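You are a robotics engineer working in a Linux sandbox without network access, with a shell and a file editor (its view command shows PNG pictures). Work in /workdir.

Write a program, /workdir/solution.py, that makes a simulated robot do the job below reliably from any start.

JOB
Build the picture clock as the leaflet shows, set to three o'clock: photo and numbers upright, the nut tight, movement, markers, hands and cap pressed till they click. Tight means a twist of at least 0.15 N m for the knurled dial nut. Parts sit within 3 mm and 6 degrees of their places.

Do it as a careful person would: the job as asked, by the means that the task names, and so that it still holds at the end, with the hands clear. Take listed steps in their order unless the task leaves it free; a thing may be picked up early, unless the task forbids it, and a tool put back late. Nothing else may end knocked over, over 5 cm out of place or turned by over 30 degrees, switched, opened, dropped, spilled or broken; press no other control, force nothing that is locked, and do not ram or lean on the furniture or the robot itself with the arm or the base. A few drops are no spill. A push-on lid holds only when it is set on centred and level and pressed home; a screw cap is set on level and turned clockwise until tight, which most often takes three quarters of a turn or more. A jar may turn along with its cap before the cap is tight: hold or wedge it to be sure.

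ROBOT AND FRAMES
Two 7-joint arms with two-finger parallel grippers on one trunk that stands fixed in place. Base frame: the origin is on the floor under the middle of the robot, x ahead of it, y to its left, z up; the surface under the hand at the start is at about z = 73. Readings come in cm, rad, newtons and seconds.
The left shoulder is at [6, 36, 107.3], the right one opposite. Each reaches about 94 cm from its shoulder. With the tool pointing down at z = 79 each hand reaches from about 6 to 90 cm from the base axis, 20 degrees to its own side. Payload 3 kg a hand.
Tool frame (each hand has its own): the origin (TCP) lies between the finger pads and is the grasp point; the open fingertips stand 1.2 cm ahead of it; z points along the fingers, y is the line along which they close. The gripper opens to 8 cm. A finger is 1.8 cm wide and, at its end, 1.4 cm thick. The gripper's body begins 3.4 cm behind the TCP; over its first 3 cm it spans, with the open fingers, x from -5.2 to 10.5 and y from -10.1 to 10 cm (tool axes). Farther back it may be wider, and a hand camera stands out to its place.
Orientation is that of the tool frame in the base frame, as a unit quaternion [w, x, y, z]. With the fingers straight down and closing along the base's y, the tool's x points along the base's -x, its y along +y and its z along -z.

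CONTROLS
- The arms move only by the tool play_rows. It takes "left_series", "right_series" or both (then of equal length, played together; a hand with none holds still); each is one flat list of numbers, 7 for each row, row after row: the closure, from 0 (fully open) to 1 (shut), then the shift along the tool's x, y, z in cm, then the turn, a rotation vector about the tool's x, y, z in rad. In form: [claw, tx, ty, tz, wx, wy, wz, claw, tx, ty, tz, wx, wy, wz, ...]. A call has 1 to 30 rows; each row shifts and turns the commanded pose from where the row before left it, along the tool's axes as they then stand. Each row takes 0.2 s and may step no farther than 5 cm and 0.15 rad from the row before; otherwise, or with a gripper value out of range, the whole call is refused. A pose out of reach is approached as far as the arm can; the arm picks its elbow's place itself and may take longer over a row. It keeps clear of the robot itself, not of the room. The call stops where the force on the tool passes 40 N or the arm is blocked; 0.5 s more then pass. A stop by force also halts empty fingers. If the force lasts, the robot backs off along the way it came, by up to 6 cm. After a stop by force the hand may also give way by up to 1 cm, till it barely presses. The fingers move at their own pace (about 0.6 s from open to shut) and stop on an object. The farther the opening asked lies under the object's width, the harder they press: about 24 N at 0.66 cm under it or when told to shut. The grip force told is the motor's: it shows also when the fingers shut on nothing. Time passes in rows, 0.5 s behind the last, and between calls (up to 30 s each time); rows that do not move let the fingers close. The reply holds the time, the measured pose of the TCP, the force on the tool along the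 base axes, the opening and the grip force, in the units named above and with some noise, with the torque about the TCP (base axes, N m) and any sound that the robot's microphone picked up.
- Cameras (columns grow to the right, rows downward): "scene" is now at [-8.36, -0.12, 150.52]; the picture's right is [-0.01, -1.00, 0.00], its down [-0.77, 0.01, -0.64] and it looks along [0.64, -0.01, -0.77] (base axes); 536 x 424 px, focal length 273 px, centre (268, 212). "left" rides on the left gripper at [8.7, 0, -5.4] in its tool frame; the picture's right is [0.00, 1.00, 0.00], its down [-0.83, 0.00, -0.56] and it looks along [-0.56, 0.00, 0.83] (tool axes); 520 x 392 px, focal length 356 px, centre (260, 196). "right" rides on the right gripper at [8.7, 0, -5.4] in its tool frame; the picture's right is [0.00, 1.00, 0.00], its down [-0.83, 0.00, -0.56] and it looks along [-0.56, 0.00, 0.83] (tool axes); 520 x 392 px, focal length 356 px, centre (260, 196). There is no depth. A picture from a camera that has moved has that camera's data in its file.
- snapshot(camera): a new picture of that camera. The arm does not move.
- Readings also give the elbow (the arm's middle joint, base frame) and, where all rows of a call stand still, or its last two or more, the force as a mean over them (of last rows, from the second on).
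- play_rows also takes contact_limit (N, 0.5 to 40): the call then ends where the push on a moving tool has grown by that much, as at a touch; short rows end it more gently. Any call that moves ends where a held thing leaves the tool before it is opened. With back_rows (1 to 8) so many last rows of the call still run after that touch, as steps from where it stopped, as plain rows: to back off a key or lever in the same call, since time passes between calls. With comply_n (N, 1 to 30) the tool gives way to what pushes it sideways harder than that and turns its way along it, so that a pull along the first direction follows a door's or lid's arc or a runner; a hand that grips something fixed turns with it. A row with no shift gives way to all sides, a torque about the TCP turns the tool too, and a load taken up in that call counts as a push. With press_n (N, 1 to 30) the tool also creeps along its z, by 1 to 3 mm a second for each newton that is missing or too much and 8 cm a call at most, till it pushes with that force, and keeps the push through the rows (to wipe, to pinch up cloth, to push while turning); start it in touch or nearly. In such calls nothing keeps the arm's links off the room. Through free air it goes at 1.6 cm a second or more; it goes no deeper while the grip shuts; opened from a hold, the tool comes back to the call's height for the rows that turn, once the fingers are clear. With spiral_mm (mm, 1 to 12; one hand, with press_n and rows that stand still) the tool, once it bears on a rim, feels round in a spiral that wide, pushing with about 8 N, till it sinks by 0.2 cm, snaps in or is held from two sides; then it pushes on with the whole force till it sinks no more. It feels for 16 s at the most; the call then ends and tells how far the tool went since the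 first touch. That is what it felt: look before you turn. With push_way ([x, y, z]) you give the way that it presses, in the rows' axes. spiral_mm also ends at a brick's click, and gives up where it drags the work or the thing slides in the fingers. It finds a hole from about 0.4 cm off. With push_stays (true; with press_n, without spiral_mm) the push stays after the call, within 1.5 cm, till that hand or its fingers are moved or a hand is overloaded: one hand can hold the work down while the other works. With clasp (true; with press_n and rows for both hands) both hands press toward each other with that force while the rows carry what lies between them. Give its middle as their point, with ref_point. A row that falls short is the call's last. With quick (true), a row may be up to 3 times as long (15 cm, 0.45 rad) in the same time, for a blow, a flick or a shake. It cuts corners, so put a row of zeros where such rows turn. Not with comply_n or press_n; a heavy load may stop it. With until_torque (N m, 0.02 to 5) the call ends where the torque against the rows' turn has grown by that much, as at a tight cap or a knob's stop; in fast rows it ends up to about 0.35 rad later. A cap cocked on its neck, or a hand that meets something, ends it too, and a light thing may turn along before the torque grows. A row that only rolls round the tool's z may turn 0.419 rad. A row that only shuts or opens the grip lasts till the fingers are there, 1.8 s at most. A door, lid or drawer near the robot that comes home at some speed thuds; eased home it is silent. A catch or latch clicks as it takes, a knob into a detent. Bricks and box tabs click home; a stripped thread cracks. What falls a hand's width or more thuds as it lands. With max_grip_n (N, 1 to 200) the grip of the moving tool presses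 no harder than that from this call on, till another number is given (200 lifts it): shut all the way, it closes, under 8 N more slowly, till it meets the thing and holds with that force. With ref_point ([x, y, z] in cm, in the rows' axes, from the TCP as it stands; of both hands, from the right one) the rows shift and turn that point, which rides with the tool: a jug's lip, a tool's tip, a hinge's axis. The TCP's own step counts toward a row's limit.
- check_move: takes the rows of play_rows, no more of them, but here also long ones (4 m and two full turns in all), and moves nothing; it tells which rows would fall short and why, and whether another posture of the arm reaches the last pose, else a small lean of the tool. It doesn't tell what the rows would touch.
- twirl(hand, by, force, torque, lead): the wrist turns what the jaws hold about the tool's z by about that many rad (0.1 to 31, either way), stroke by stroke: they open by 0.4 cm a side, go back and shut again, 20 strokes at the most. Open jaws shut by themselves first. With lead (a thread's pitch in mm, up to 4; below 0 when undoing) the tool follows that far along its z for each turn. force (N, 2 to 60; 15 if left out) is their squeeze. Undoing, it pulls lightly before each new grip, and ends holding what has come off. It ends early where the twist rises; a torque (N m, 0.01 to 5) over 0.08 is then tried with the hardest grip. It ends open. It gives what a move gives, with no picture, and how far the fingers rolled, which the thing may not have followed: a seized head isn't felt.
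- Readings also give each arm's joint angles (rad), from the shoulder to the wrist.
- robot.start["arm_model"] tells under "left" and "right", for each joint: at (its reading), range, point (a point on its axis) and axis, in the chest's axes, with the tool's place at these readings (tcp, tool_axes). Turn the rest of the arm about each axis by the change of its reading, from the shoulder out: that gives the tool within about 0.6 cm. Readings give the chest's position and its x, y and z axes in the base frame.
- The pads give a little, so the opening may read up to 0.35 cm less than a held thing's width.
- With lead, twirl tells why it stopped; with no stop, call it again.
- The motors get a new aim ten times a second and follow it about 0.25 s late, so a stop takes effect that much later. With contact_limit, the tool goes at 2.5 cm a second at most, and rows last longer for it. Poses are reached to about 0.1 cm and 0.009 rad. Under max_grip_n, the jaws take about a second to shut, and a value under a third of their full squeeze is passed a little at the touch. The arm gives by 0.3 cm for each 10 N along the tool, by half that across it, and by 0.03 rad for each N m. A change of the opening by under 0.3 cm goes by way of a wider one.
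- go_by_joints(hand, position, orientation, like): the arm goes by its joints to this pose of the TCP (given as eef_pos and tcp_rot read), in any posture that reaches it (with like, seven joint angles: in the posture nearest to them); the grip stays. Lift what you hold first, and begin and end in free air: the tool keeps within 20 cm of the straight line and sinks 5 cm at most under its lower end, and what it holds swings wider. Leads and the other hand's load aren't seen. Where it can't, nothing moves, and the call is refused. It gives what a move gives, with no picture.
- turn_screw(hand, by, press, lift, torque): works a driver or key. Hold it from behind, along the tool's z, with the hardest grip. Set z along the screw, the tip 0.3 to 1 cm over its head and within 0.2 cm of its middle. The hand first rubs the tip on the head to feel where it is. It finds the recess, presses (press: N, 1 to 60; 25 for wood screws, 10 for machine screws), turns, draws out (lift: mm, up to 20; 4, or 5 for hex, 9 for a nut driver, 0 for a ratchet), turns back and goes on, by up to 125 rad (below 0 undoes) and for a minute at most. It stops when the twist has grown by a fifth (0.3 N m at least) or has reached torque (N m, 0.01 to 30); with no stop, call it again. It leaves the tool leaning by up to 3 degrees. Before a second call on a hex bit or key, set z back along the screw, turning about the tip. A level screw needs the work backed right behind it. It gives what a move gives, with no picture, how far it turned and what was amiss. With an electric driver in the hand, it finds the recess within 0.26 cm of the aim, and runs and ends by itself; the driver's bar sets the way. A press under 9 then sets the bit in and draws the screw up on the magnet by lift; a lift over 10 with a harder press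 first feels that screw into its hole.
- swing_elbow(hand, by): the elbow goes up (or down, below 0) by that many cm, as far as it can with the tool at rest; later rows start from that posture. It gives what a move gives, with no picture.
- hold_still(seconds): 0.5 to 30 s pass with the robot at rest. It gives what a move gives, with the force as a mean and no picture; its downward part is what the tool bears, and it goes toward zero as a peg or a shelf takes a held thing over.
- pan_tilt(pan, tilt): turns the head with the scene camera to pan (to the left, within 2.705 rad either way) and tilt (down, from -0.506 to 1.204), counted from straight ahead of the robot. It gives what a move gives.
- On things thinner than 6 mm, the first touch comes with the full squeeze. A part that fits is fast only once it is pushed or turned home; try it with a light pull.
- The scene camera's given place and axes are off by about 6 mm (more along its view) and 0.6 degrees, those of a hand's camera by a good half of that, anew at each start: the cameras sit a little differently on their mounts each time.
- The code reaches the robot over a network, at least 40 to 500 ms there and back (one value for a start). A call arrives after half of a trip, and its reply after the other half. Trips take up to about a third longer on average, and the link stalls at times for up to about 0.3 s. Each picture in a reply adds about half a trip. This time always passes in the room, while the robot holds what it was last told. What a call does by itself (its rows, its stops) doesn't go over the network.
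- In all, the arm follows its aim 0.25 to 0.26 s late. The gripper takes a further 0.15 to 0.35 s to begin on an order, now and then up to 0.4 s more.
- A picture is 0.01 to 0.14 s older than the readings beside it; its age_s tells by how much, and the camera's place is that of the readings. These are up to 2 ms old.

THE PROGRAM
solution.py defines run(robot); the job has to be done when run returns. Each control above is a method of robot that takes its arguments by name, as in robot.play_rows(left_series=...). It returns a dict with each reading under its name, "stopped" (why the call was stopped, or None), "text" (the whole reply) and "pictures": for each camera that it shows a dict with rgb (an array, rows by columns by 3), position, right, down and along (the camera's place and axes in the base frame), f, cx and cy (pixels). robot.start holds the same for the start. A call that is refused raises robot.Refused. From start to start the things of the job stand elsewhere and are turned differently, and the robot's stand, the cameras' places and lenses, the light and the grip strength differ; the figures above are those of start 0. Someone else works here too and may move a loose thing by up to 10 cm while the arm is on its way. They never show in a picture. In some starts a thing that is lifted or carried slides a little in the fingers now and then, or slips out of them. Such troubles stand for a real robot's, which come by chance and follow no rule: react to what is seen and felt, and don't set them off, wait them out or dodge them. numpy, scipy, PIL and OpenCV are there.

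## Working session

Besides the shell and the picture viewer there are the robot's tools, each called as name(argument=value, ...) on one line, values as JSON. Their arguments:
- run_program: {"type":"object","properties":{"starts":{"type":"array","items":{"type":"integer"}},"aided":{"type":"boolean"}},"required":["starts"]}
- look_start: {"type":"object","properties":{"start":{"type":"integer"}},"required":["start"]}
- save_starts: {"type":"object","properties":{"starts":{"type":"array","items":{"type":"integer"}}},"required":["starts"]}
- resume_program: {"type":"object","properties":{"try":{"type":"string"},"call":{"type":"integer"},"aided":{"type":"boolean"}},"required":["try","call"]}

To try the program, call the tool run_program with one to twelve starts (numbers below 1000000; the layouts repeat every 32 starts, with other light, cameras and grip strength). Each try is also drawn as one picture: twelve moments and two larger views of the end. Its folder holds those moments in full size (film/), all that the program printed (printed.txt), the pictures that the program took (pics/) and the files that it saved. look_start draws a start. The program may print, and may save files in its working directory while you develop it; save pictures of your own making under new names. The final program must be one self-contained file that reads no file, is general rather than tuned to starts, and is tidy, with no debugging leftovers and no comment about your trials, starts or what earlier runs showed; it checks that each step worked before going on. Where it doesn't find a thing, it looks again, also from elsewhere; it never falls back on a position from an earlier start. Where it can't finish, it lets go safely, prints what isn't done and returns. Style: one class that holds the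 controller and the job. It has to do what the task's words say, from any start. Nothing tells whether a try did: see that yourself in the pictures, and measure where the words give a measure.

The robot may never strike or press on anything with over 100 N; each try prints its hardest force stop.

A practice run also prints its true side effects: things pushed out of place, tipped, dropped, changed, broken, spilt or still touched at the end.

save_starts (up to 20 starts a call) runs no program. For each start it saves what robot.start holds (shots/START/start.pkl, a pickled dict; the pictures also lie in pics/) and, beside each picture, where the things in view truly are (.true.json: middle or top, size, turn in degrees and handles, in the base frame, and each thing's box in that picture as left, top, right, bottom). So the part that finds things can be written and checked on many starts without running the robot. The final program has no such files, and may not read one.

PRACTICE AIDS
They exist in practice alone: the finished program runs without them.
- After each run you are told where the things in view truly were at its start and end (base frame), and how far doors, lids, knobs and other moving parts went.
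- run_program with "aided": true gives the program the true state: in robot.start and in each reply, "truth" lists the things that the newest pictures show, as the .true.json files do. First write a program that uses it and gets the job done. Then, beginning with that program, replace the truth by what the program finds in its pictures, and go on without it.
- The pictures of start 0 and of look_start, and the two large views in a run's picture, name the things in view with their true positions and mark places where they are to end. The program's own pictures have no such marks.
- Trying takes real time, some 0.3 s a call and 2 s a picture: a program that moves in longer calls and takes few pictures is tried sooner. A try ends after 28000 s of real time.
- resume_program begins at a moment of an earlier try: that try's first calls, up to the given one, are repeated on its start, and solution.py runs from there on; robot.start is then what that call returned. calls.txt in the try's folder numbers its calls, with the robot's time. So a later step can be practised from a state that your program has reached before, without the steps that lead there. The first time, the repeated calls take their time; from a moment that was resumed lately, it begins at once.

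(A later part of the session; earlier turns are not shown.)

run_program(starts=[144,146,148,149,151,153,154,155,161,169], aided=true)

```text
start 144: the program ran to its end; ended at 1518 s after 732 calls; force stops 1, the hardest at 40 N; side effects: none; picture: runs/036_start144/film.png
truly, at the start (base frame, cm): square clock case middle [60.3, -23.4, 74.8], turned -91.0 degrees; lake photo dial middle [74.8, -58.3, 73.7], turned -112.0 degrees; clock movement middle [60.0, -50.3, 76.1], turned -152.0 degrees; knurled dial nut middle [34.0, -32.6, 73.4], turned 24.0 degrees; number twelve tile middle [49.0, 10.4, 73.8], turned 5.0 degrees; number three tile middle [44.8, 0.5, 73.8], turned -72.0 degrees; number six tile middle [43.0, -21.4, 73.8], turned -162.0 degrees; number nine tile middle [74.0, 12.7, 73.8], turned 2.0 degrees; round hour stud middle [79.5, -11.7, 73.8], turned -13.0 degrees; round hour stud middle [61.4, -9.5, 73.8], turned 127.0 degrees; round hour stud middle [84.1, 11.5, 73.8], turned -173.0 degrees; round hour stud middle [53.6, -9.2, 73.8], turned 94.0 degrees; round hour stud middle [78.4, 9.4, 73.8], turned -128.0 degrees; round hour stud middle [73.5, -2.6, 73.8], turned 116.0 degrees; short hour hand middle [37.0, -38.5, 73.4], turned -1.0 degrees; long minute hand middle [75.8, -39.9, 73.4], turned -8.0 degrees
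truly, at the end (base frame, cm): square clock case middle [57.6, -16.7, 74.8], turned -92.0 degrees; lake photo dial middle [56.3, -16.6, 76.0], turned -92.0 degrees; clock movement middle [55.6, -16.6, 76.7], turned -92.0 degrees; knurled dial nut middle [56.3, -16.6, 77.1], turned 72.0 degrees; number twelve tile middle [64.1, -16.9, 76.7], turned -93.0 degrees; number three tile middle [56.0, -24.4, 76.7], turned -91.0 degrees; number six tile middle [48.5, -16.3, 76.7], turned -91.0 degrees; number nine tile middle [56.6, -8.8, 76.7], turned -92.0 degrees; round hour stud middle [48.7, -11.8, 76.7], turned 91.0 degrees; round hour stud middle [63.9, -21.4, 76.7], turned 127.0 degrees; round hour stud middle [51.5, -24.2, 76.7], turned 63.0 degrees; round hour stud middle [48.4, -20.8, 76.7], turned 156.0 degrees; round hour stud middle [64.3, -12.4, 76.7], turned -102.0 degrees; round hour stud middle [60.5, -24.6, 76.7], turned 116.0 degrees; short hour hand middle [37.0, -38.5, 73.4], turned -1.0 degrees; long minute hand middle [75.8, -39.9, 73.4], turned -8.0 degrees
Gave up on stud 7: its part is not to be found within reach. Not done: stud 7, stud 8, hour hand, minute hand, cap.

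start 146: the program ran to its end; ended at 1822 s after 801 calls; force stops 0; side effects: none; picture: runs/036_start146/film.png
truly, at the start (base frame, cm): square clock case middle [66.1, -21.1, 74.8], turned -86.0 degrees; lake photo dial middle [59.1, -44.7, 73.7], turned 180.0 degrees; clock movement middle [57.1, -61.4, 76.1], turned 36.0 degrees; knurled dial nut middle [38.4, -51.7, 73.4], turned -118.0 degrees; number twelve tile middle [76.3, 16.6, 73.8], turned 66.0 degrees; number three tile middle [74.1, 8.9, 73.8], turned 1.0 degrees; number six tile middle [74.1, 3.5, 73.8], turned -31.0 degrees; number nine tile middle [35.4, -7.3, 73.8], turned 37.0 degrees; round hour stud middle [46.9, -12.2, 73.8], turned -146.0 degrees; round hour stud middle [44.3, -22.2, 73.8], turned -57.0 degrees; round hour stud middle [82.0, 8.2, 73.8], turned 140.0 degrees; round hour stud middle [76.4, -5.5, 73.8], turned -62.0 degrees; round hour stud middle [51.3, -13.4, 73.8], turned -45.0 degrees; short hour hand middle [71.5, -36.8, 73.4], turned 88.0 degrees; long minute hand middle [75.6, -55.1, 73.4], turned 79.0 degrees; short candle middle [61.0, 19.5, 77.4], turned -90.0 degrees
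truly, at the end (base frame, cm): square clock case middle [64.5, -18.7, 74.8], turned -92.0 degrees; lake photo dial middle [63.2, -18.7, 76.0], turned -92.0 degrees; clock movement middle [62.5, -18.6, 76.7], turned -91.0 degrees; knurled dial nut middle [63.2, -18.6, 77.1], turned 46.0 degrees; number twelve tile middle [71.0, -18.9, 76.7], turned -92.0 degrees; number three tile middle [63.0, -26.4, 76.7], turned -92.0 degrees; number six tile middle [55.4, -18.4, 76.7], turned -93.0 degrees; number nine tile middle [63.5, -10.8, 76.7], turned -92.0 degrees; round hour stud middle [58.5, -26.3, 76.7], turned -160.0 degrees; round hour stud middle [59.0, -10.7, 76.7], turned 149.0 degrees; round hour stud middle [71.2, -14.4, 76.7], turned -43.0 degrees; round hour stud middle [55.3, -22.9, 76.7], turned 152.0 degrees; round hour stud middle [70.9, -23.4, 76.7], turned 155.0 degrees; round hour stud middle [68.0, -11.0, 76.7], turned -29.0 degrees; round hour stud middle [67.5, -26.6, 76.7], turned -64.0 degrees; round hour stud middle [55.6, -13.9, 76.7], turned -123.0 degrees
The clock is built and set to three o'clock.

start 148: the program ran to its end; ended at 1291 s after 731 calls; force stops 0; side effects: none; picture: runs/036_start148/film.png
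truly, at the start (base frame, cm): square clock case middle [69.3, -13.0, 74.8], turned -90.0 degrees; lake photo dial middle [58.4, -37.9, 73.7], turned 1.0 degrees; clock movement middle [58.7, -51.3, 76.1], turned 147.0 degrees; knurled dial nut middle [76.2, -45.2, 73.4], turned -15.0 degrees; number twelve tile middle [80.3, 23.5, 73.8], turned 180.0 degrees; number three tile middle [51.9, 21.7, 73.8], turned 0.0 degrees; number six tile middle [77.9, 9.1, 73.8], turned -113.0 degrees; number nine tile middle [53.3, 2.4, 73.8], turned -68.0 degrees; round hour stud middle [81.6, 2.2, 73.8], turned 46.0 degrees; round hour stud middle [61.7, 30.1, 73.8], turned -116.0 degrees; round hour stud middle [48.2, -0.3, 73.8], turned -152.0 degrees; round hour stud middle [62.9, 25.8, 73.8], turned -12.0 degrees; round hour stud middle [48.6, 7.9, 73.8], turned -70.0 degrees; round hour stud middle [54.9, 16.9, 73.8], turned -179.0 degrees; round hour stud middle [84.2, 10.2, 73.8], turned 98.0 degrees; short hour hand middle [70.6, -38.7, 73.4], turned 15.0 degrees
truly, at the end (base frame, cm): square clock case middle [69.3, -13.4, 74.8], turned -88.0 degrees; lake photo dial middle [68.1, -13.4, 76.0], turned -88.0 degrees; knurled dial nut middle [68.0, -13.4, 77.1], turned 5.0 degrees; number twelve tile middle [75.8, -13.2, 76.7], turned -88.0 degrees; number three tile middle [68.2, -21.2, 76.7], turned -88.0 degrees; number six tile middle [60.2, -13.6, 76.7], turned -89.0 degrees; number nine tile middle [67.8, -5.6, 76.7], turned -89.0 degrees; round hour stud middle [75.9, -17.7, 76.7], turned 107.0 degrees; round hour stud middle [72.3, -5.5, 76.7], turned 1.0 degrees; round hour stud middle [63.7, -21.3, 76.7], turned -166.0 degrees; round hour stud middle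 [63.3, -5.7, 76.7], turned -155.0 degrees; round hour stud middle [60.1, -9.1, 76.7], turned -10.0 degrees; round hour stud middle [60.3, -18.1, 76.7], turned -111.0 degrees; round hour stud middle [75.7, -8.7, 76.7], turned -134.0 degrees; round hour stud middle [72.7, -21.1, 76.7], turned -21.0 degrees; short hour hand middle [68.1, -15.0, 78.0], turned -88.0 degrees
The clock is built and set to three o'clock.

start 149: the program ran to its end; ended at 1449 s after 745 calls; force stops 0; side effects: none; picture: runs/036_start149/film.png
truly, at the start (base frame, cm): square clock case middle [74.6, -14.6, 74.8], turned -92.0 degrees; lake photo dial middle [79.7, -54.4, 73.7], turned -25.0 degrees; clock movement middle [67.6, -37.5, 76.1], turned 88.0 degrees; knurled dial nut middle [81.8, -36.0, 73.4], turned -95.0 degrees; number twelve tile middle [69.8, 0.0, 73.8], turned -107.0 degrees; number three tile middle [88.4, 16.1, 73.8], turned -77.0 degrees; number six tile middle [76.4, -0.4, 73.8], turned 82.0 degrees; number nine tile middle [57.4, -0.5, 73.8], turned -60.0 degrees; round hour stud middle [82.6, 16.0, 73.8], turned -22.0 degrees; round hour stud middle [82.8, -0.7, 73.8], turned -178.0 degrees; round hour stud middle [88.2, 5.4, 73.8], turned -4.0 degrees; round hour stud middle [58.0, -14.5, 73.8], turned 71.0 degrees; round hour stud middle [65.1, -30.8, 73.8], turned 85.0 degrees; short hour hand middle [78.2, -30.0, 73.4], turned -170.0 degrees; long minute hand middle [54.7, -40.0, 73.4], turned 163.0 degrees; domed center cap middle [85.4, -30.6, 73.6], turned -16.0 degrees
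truly, at the end (base frame, cm): square clock case middle [74.0, -14.9, 74.8], turned -92.0 degrees; lake photo dial middle [72.8, -14.8, 76.0], turned -92.0 degrees; clock movement middle [72.1, -14.8, 76.7], turned -92.0 degrees; knurled dial nut middle [72.8, -14.8, 77.1], turned -106.0 degrees; number twelve tile middle [80.6, -15.1, 76.7], turned -92.0 degrees; number three tile middle [72.4, -22.6, 76.7], turned -92.0 degrees; number six tile middle [65.0, -14.5, 76.7], turned -92.0 degrees; number nine tile middle [73.1, -7.0, 76.7], turned -93.0 degrees; round hour stud middle [65.2, -10.0, 76.7], turned -172.0 degrees; round hour stud middle [68.6, -6.8, 76.7], turned -54.0 degrees; round hour stud middle [77.6, -7.2, 76.7], turned -47.0 degrees; round hour stud middle [67.9, -22.4, 76.7], turned 45.0 degrees; round hour stud middle [80.7, -10.6, 76.7], turned -22.0 degrees; round hour stud middle [80.4, -19.6, 76.7], turned 38.0 degrees; round hour stud middle [64.8, -19.0, 76.7], turned 55.0 degrees; round hour stud middle [76.9, -22.8, 76.7], turned 83.0 degrees
The clock is built and set to three o'clock.

start 151: the program ran to its end; ended at 1170 s after 712 calls; force stops 0; side effects: none; picture: runs/036_start151/film.png
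truly, at the start (base frame, cm): square clock case middle [64.3, -13.0, 74.8], turned -90.0 degrees; lake photo dial middle [47.6, -38.8, 73.7], turned -146.0 degrees; clock movement middle [72.8, -49.7, 76.1], turned -166.0 degrees; knurled dial nut middle [63.6, -40.2, 73.4], turned 139.0 degrees; number twelve tile middle [61.7, 0.3, 73.8], turned -98.0 degrees; number three tile middle [74.4, 19.3, 73.8], turned 129.0 degrees; number six tile middle [47.4, 18.5, 73.8], turned 40.0 degrees; number nine tile middle [82.0, 12.1, 73.8], turned -2.0 degrees; round hour stud middle [68.0, -28.7, 73.8], turned -164.0 degrees; round hour stud middle [74.3, 2.3, 73.8], turned 6.0 degrees; round hour stud middle [76.0, 23.9, 73.8], turned -3.0 degrees; round hour stud middle [61.0, 15.2, 74.7], turned 118.0 degrees; short hour hand middle [64.8, -52.6, 73.4], turned -59.0 degrees; long minute hand middle [47.4, -22.5, 73.4], turned -91.0 degrees; domed center cap middle [74.7, -41.8, 73.6], turned -136.0 degrees; marker rack middle [61.0, 12.5, 73.8], turned -90.0 degrees
truly, at the end (base frame, cm): square clock case middle [63.8, -13.3, 74.8], turned -91.0 degrees; lake photo dial middle [62.6, -13.3, 76.0], turned -91.0 degrees; knurled dial nut middle [62.5, -13.3, 77.1], turned 141.0 degrees; number twelve tile middle [70.3, -13.4, 76.7], turned -91.0 degrees; number three tile middle [62.4, -21.1, 76.7], turned -91.0 degrees; number six tile middle [54.7, -13.1, 76.7], turned -91.0 degrees; number nine tile middle [62.7, -5.5, 76.7], turned -90.0 degrees; round hour stud middle [57.9, -21.0, 76.7], turned -139.0 degrees; round hour stud middle [54.7, -17.6, 76.7], turned -158.0 degrees; round hour stud middle [66.9, -21.2, 76.7], turned 164.0 degrees; round hour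 stud middle [70.3, -17.9, 76.7], turned -157.0 degrees; round hour stud middle [58.2, -5.4, 76.7], turned -6.0 degrees; round hour stud middle [54.8, -8.6, 76.7], turned 122.0 degrees; round hour stud middle [70.4, -8.9, 76.7], turned -141.0 degrees; round hour stud middle [67.2, -5.6, 76.7], turned -136.0 degrees; short hour hand middle [62.5, -14.9, 78.0], turned -91.0 degrees
The clock is built and set to three o'clock.

start 153: the program ran to its end; ended at 1374 s after 759 calls; force stops 0; side effects: none; picture: runs/036_start153/film.png
truly, at the start (base frame, cm): square clock case middle [70.1, -17.3, 74.8], turned -90.0 degrees; lake photo dial middle [50.9, -29.3, 73.7], turned -87.0 degrees; clock movement middle [49.8, -49.6, 76.1], turned -120.0 degrees; knurled dial nut middle [59.3, -40.5, 73.4], turned -130.0 degrees; number twelve tile middle [50.0, -9.5, 73.8], turned -87.0 degrees; number three tile middle [43.7, -6.4, 73.8], turned 143.0 degrees; number six tile middle [86.7, 15.0, 73.8], turned -122.0 degrees; number nine tile middle [79.5, 9.0, 73.8], turned 129.0 degrees; round hour stud middle [77.8, 4.2, 73.8], turned 9.0 degrees; round hour stud middle [77.9, -3.3, 73.8], turned -63.0 degrees; round hour stud middle [71.8, -3.9, 73.8], turned 99.0 degrees; round hour stud middle [81.9, 1.1, 73.8], turned -57.0 degrees; round hour stud middle [55.1, -9.0, 73.8], turned 49.0 degrees; short hour hand middle [77.2, -46.3, 73.4], turned -24.0 degrees; long minute hand middle [72.1, -59.6, 73.4], turned -112.0 degrees; domed center cap middle [63.1, -46.7, 73.6], turned 120.0 degrees
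truly, at the end (base frame, cm): square clock case middle [69.7, -17.6, 74.8], turned -91.0 degrees; lake photo dial middle [68.4, -17.5, 76.0], turned -91.0 degrees; knurled dial nut middle [68.5, -17.6, 77.1], turned -107.0 degrees; number twelve tile middle [76.2, -17.7, 76.7], turned -92.0 degrees; number three tile middle [68.3, -25.4, 76.7], turned -91.0 degrees; number six tile middle [60.7, -17.5, 76.7], turned -91.0 degrees; number nine tile middle [68.6, -9.8, 76.7], turned -91.0 degrees; round hour stud middle [60.6, -22.0, 76.7], turned 65.0 degrees; round hour stud middle [60.7, -13.0, 76.7], turned -6.0 degrees; round hour stud middle [72.8, -25.4, 76.7], turned -79.0 degrees; round hour stud middle [64.1, -9.7, 76.7], turned 25.0 degrees; round hour stud middle [73.1, -9.8, 76.7], turned -63.0 degrees; round hour stud middle [63.8, -25.3, 76.7], turned 143.0 degrees; round hour stud middle [76.2, -22.2, 76.7], turned -13.0 degrees; round hour stud middle [76.3, -13.2, 76.7], turned 50.0 degrees; short hour hand middle [68.4, -19.2, 78.0], turned -91.0 degrees
The clock is built and set to three o'clock.

start 154: the program ran to its end; ended at 1574 s after 754 calls; force stops 0; side effects: none; picture: runs/036_start154/film.png
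truly, at the start (base frame, cm): square clock case middle [69.9, -19.2, 74.8], turned -87.0 degrees; lake photo dial middle [68.7, -40.4, 73.7], turned -66.0 degrees; clock movement middle [82.4, -49.5, 76.1], turned 157.0 degrees; knurled dial nut middle [66.1, -61.1, 73.4], turned 135.0 degrees; number twelve tile middle [47.6, 1.8, 73.8], turned -85.0 degrees; number three tile middle [80.8, 22.1, 73.8], turned 72.0 degrees; number six tile middle [79.7, 9.9, 73.8], turned -167.0 degrees; number nine tile middle [50.9, 13.4, 73.8], turned 116.0 degrees; round hour stud middle [55.0, -30.5, 73.8], turned -36.0 degrees; round hour stud middle [54.5, -26.4, 73.8], turned 54.0 degrees; round hour stud middle [77.9, 4.9, 73.8], turned -12.0 degrees; round hour stud middle [78.7, 2.7, 73.8], turned 8.0 degrees; short hour hand middle [74.0, -54.8, 73.4], turned 73.0 degrees; marker rack middle [66.0, 7.5, 73.8], turned -90.0 degrees; short candle middle [66.0, 24.5, 77.4], turned -90.0 degrees; short candle middle [75.0, 24.5, 77.4], turned -90.0 degrees
truly, at the end (base frame, cm): square clock case middle [69.6, -19.5, 74.8], turned -87.0 degrees; lake photo dial middle [68.3, -19.6, 76.0], turned -87.0 degrees; knurled dial nut middle [68.3, -19.6, 77.1], turned 144.0 degrees; number twelve tile middle [76.1, -19.2, 76.7], turned -87.0 degrees; number three tile middle [68.7, -27.3, 76.7], turned -87.0 degrees; number six tile middle [60.5, -19.9, 76.7], turned -86.0 degrees; number nine tile middle [67.9, -11.8, 76.7], turned -87.0 degrees; round hour stud middle [64.2, -27.6, 76.7], turned 97.0 degrees; round hour stud middle [60.3, -15.4, 76.7], turned 23.0 degrees; round hour stud middle [63.4, -12.0, 76.7], turned -153.0 degrees; round hour stud middle [76.3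, -23.7, 76.7], turned -74.0 degrees; round hour stud middle [75.8, -14.7, 76.7], turned 88.0 degrees; round hour stud middle [73.1, -27.1, 76.7], turned 40.0 degrees; round hour stud middle [72.4, -11.5, 76.7], turned 96.0 degrees; round hour stud middle [60.7, -24.4, 76.7], turned 47.0 degrees; short hour hand middle [68.3, -21.2, 78.0], turned -88.0 degrees
The clock is built and set to three o'clock.

start 155: the program ran to its end; ended at 1428 s after 787 calls; force stops 0; side effects: none; picture: runs/036_start155/film.png
truly, at the start (base frame, cm): square clock case middle [64.3, -3.0, 74.8], turned -90.0 degrees; lake photo dial middle [60.2, -22.4, 73.7], turned 111.0 degrees; clock movement middle [67.6, -35.5, 76.1], turned -7.0 degrees; number twelve tile middle [76.8, 24.3, 73.8], turned -6.0 degrees; number three tile middle [66.6, 30.6, 74.7], turned -90.0 degrees; number six tile middle [45.4, -0.8, 73.8], turned -4.0 degrees; number nine tile middle [72.9, 16.9, 73.8], turned 7.0 degrees; round hour stud middle [82.5, 25.2, 73.8], turned 165.0 degrees; round hour stud middle [74.7, 34.9, 73.8], turned -96.0 degrees; round hour stud middle [64.4, 9.6, 73.8], turned 127.0 degrees; round hour stud middle [49.5, 19.9, 73.8], turned -10.0 degrees; short hour hand middle [70.6, -22.9, 73.4], turned 82.0 degrees; long minute hand middle [38.4, -33.2, 73.4], turned 16.0 degrees; domed center cap middle [70.7, -41.6, 73.6], turned 67.0 degrees; marker rack middle [61.0, 22.5, 73.8], turned -90.0 degrees; short candle middle [61.0, 39.5, 77.4], turned -90.0 degrees
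truly, at the end (base frame, cm): square clock case middle [64.2, -3.3, 74.8], turned -89.0 degrees; lake photo dial middle [62.9, -3.2, 76.0], turned -89.0 degrees; clock movement middle [62.2, -3.3, 76.7], turned -90.0 degrees; knurled dial nut middle [62.9, -3.3, 77.1], turned -39.0 degrees; number twelve tile middle [70.7, -3.2, 76.7], turned -89.0 degrees; number three tile middle [63.0, -11.1, 76.7], turned -91.0 degrees; number six tile middle [55.1, -3.4, 76.7], turned -90.0 degrees; number nine tile middle [62.9, 4.5, 76.7], turned -89.0 degrees; round hour stud middle [58.5, -11.1, 76.7], turned -105.0 degrees; round hour stud middle [55.2, -7.9, 76.7], turned -20.0 degrees; round hour stud middle [70.8, -7.7, 76.7], turned 25.0 degrees; round hour stud middle [67.4, 4.6, 76.7], turned 45.0 degrees; round hour stud middle [70.7, 1.3, 76.7], turned 153.0 degrees; round hour stud middle [58.4, 4.5, 76.7], turned 159.0 degrees; round hour stud middle [67.5, -11.0, 76.7], turned -51.0 degrees; short hour hand middle [62.9, -4.9, 78.0], turned -90.0 degrees
The clock is built and set to three o'clock.

start 161: the program ran to its end; ended at 1833 s after 996 calls; force stops 0; side effects: none; picture: runs/036_start161/film.png
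truly, at the start (base frame, cm): square clock case middle [70.7, -13.1, 74.8], turned -91.0 degrees; lake photo dial middle [69.0, -31.5, 73.7], turned -92.0 degrees; clock movement middle [61.6, -44.7, 76.1], turned -75.0 degrees; knurled dial nut middle [79.7, -33.6, 73.4], turned 18.0 degrees; number twelve tile middle [46.9, 16.6, 73.8], turned -57.0 degrees; number three tile middle [54.7, 7.7, 73.8], turned -166.0 degrees; number six tile middle [51.4, -22.1, 73.8], turned -21.0 degrees; number nine tile middle [52.9, -12.5, 73.8], turned 106.0 degrees; round hour stud middle [64.9, 0.9, 73.8], turned 0.0 degrees; round hour stud middle [45.3, 2.6, 73.8], turned 153.0 degrees; round hour stud middle [48.6, -16.1, 73.8], turned 114.0 degrees; round hour stud middle [71.1, 28.2, 73.8], turned -78.0 degrees; round hour stud middle [39.8, 1.1, 73.8], turned -52.0 degrees; round hour stud middle [79.0, 25.2, 73.8], turned 4.0 degrees; round hour stud middle [71.5, 26.6, 73.8], turned 146.0 degrees; round hour stud middle [61.2, 27.2, 73.8], turned 54.0 degrees
truly, at the end (base frame, cm): square clock case middle [70.2, -13.3, 74.8], turned -94.0 degrees; lake photo dial middle [68.9, -13.2, 76.0], turned -94.0 degrees; clock movement middle [68.2, -13.1, 76.7], turned -94.0 degrees; knurled dial nut middle [68.9, -13.2, 77.1], turned 35.0 degrees; number twelve tile middle [76.7, -13.8, 76.7], turned -94.0 degrees; number three tile middle [68.3, -21.0, 76.7], turned -95.0 degrees; number six tile middle [61.1, -12.6, 76.7], turned -94.0 degrees; number nine tile middle [69.5, -5.4, 76.7], turned -95.0 degrees; round hour stud middle [77.0, -9.3, 76.7], turned -92.0 degrees; round hour stud middle [74.0, -5.8, 76.7], turned -154.0 degrees; round hour stud middle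 [72.8, -21.3, 76.7], turned 110.0 degrees; round hour stud middle [61.5, -8.1, 76.7], turned -155.0 degrees; round hour stud middle [60.8, -17.1, 76.7], turned -25.0 degrees; round hour stud middle [63.8, -20.6, 76.7], turned -33.0 degrees; round hour stud middle [65.0, -5.1, 76.7], turned 135.0 degrees; round hour stud middle [76.3, -18.3, 76.7], turned -72.0 degrees
The clock is built and set to three o'clock.

start 169: the program ran to its end; ended at 1377 s after 718 calls; force stops 0; side effects: none; picture: runs/036_start169/film.png
truly, at the start (base frame, cm): square clock case middle [69.3, -13.0, 74.8], turned -90.0 degrees; lake photo dial middle [71.6, -54.8, 73.7], turned -33.0 degrees; clock movement middle [59.0, -49.7, 76.1], turned 6.0 degrees; knurled dial nut middle [74.4, -42.9, 73.4], turned 48.0 degrees; number twelve tile middle [54.3, 23.2, 73.8], turned -157.0 degrees; number three tile middle [79.1, 5.2, 73.8], turned -153.0 degrees; number six tile middle [81.4, 0.0, 73.8], turned 174.0 degrees; number nine tile middle [49.1, -14.1, 73.8], turned -89.0 degrees; round hour stud middle [83.2, 26.5, 73.8], turned 22.0 degrees; round hour stud middle [65.0, 25.9, 73.8], turned -165.0 degrees; round hour stud middle [81.3, 18.9, 73.8], turned 27.0 degrees; round hour stud middle [48.3, -6.4, 73.8], turned 159.0 degrees; round hour stud middle [52.5, -17.9, 73.8], turned 180.0 degrees; round hour stud middle [73.4, -0.3, 73.8], turned -79.0 degrees; short hour hand middle [91.6, -36.5, 73.4], turned 18.0 degrees; long minute hand middle [54.0, -28.2, 73.4], turned -139.0 degrees
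truly, at the end (base frame, cm): square clock case middle [68.8, -13.2, 74.8], turned -91.0 degrees; lake photo dial middle [67.5, -13.2, 76.0], turned -91.0 degrees; knurled dial nut middle [67.6, -13.2, 77.1], turned -12.0 degrees; number twelve tile middle [75.4, -13.3, 76.7], turned -91.0 degrees; number three tile middle [67.4, -21.0, 76.7], turned -91.0 degrees; number six tile middle [59.8, -13.1, 76.7], turned -91.0 degrees; number nine tile middle [67.7, -5.4, 76.7], turned -91.0 degrees; round hour stud middle [75.4, -8.8, 76.7], turned 67.0 degrees; round hour stud middle [72.2, -5.5, 76.7], turned 134.0 degrees; round hour stud middle [63.2, -5.3, 76.7], turned 83.0 degrees; round hour stud middle [59.8, -8.6, 76.7], turned 56.0 degrees; round hour stud middle [71.9, -21.1, 76.7], turned 64.0 degrees; round hour stud middle [59.7, -17.6, 76.7], turned 92.0 degrees; round hour stud middle [62.9, -20.9, 76.7], turned 175.0 degrees; round hour stud middle [75.3, -17.8, 76.7], turned -65.0 degrees; short hour hand middle [67.5, -14.8, 78.0], turned -91.0 degrees
The clock is built and set to three o'clock.
```

```bash
cd /workdir; ls runs | tail -20; for r in runs/036*; do echo == $r; grep "Setback\|SURVEY\|END\|Gave\|ROOM" $r/log.txt | cut -c1-220; done
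```

```text
029_start143
029_start145
029_start46
030_start129
032_start144
032_start146
033_start144
033_start146
034_start144
035_start144
036_start144
036_start146
036_start148
036_start149
036_start151
036_start153
036_start154
036_start155
036_start161
036_start169
== runs/036_start144
   0      0 SURVEY
 165    315 !! Setback: the arm fell short
 167    317 !! Setback: the arm can't rise
 170    322 !! Setback: the arm was stopped: stopped (right hand): the force on the tool passed its limit at 40 N (the readings are from after the stop); the commanded pose is now the measured one
 193    420 !! Setback: the arm fell short
 234    493 !! Setback: the part is not where it was
 577   1196 SURVEY
 635   1288 SURVEY
 724   1472 !! Gave up on stud 7: its part is not to be found within reach. Not done: stud 7, stud 8, hour hand, minute hand, cap.
 732   1518 END 267 MB real 3491 cpu 1343
== runs/036_start146
   0      0 SURVEY
 141    294 !! Setback: the fingers did not get the part
 195    467 !! Setback: the arm fell short
 197    470 !! Setback: the arm can't rise
 218    574 !! Setback: the arm fell short
 220    576 !! Setback: the arm can't rise
 240    677 !! Setback: the arm fell short
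 242    680 !! Setback: the arm can't rise
 403    998 !! Setback: the part slipped out of the fingers
 727   1668 !! Setback: the part would not go into its seat
 801   1821 END 266 MB real 2984 cpu 154
== runs/036_start148
   0      0 SURVEY
 195    446 !! Setback: the part is not where it was
 731   1291 END 268 MB real 2042 cpu 163
== runs/036_start149
   0      0 SURVEY
 102    187 !! Setback: the part is not where it was
 745   1449 END 267 MB real 2108 cpu 147
== runs/036_start151
   0      0 SURVEY
 463    800 !! Setback: the hand can't reach the seat with the part as it is held
 712   1170 END 264 MB real 1894 cpu 128
== runs/036_start153
   0      0 SURVEY
 138    222 !! Setback: the part slipped out of the fingers
 459    896 !! Setback: the part is not where it was
 759   1374 END 264 MB real 2111 cpu 145
== runs/036_start154
   0      0 SURVEY
 754   1574 END 268 MB real 2311 cpu 169
== runs/036_start155
   0      0 SURVEY
 211    471 !! Setback: the part slipped out of the fingers
 472    873 !! Setback: the part slipped out of the fingers
 787   1428 END 267 MB real 2295 cpu 169
== runs/036_start161
   0      0 SURVEY
 533   1005 !! Setback: the part is not where it was
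 663   1240 SURVEY
 755   1405 SURVEY
 996   1833 END 265 MB real 2977 cpu 345
== runs/036_start169
   0      0 SURVEY
 137    249 !! Setback: the part slipped out of the fingers
 138    250 !! Setback: the arm was stopped: stopped in row 1 (right hand): the held thing left the tool; the commanded pose is now the measured one
 718   1377 END 268 MB real 2096 cpu 141
```

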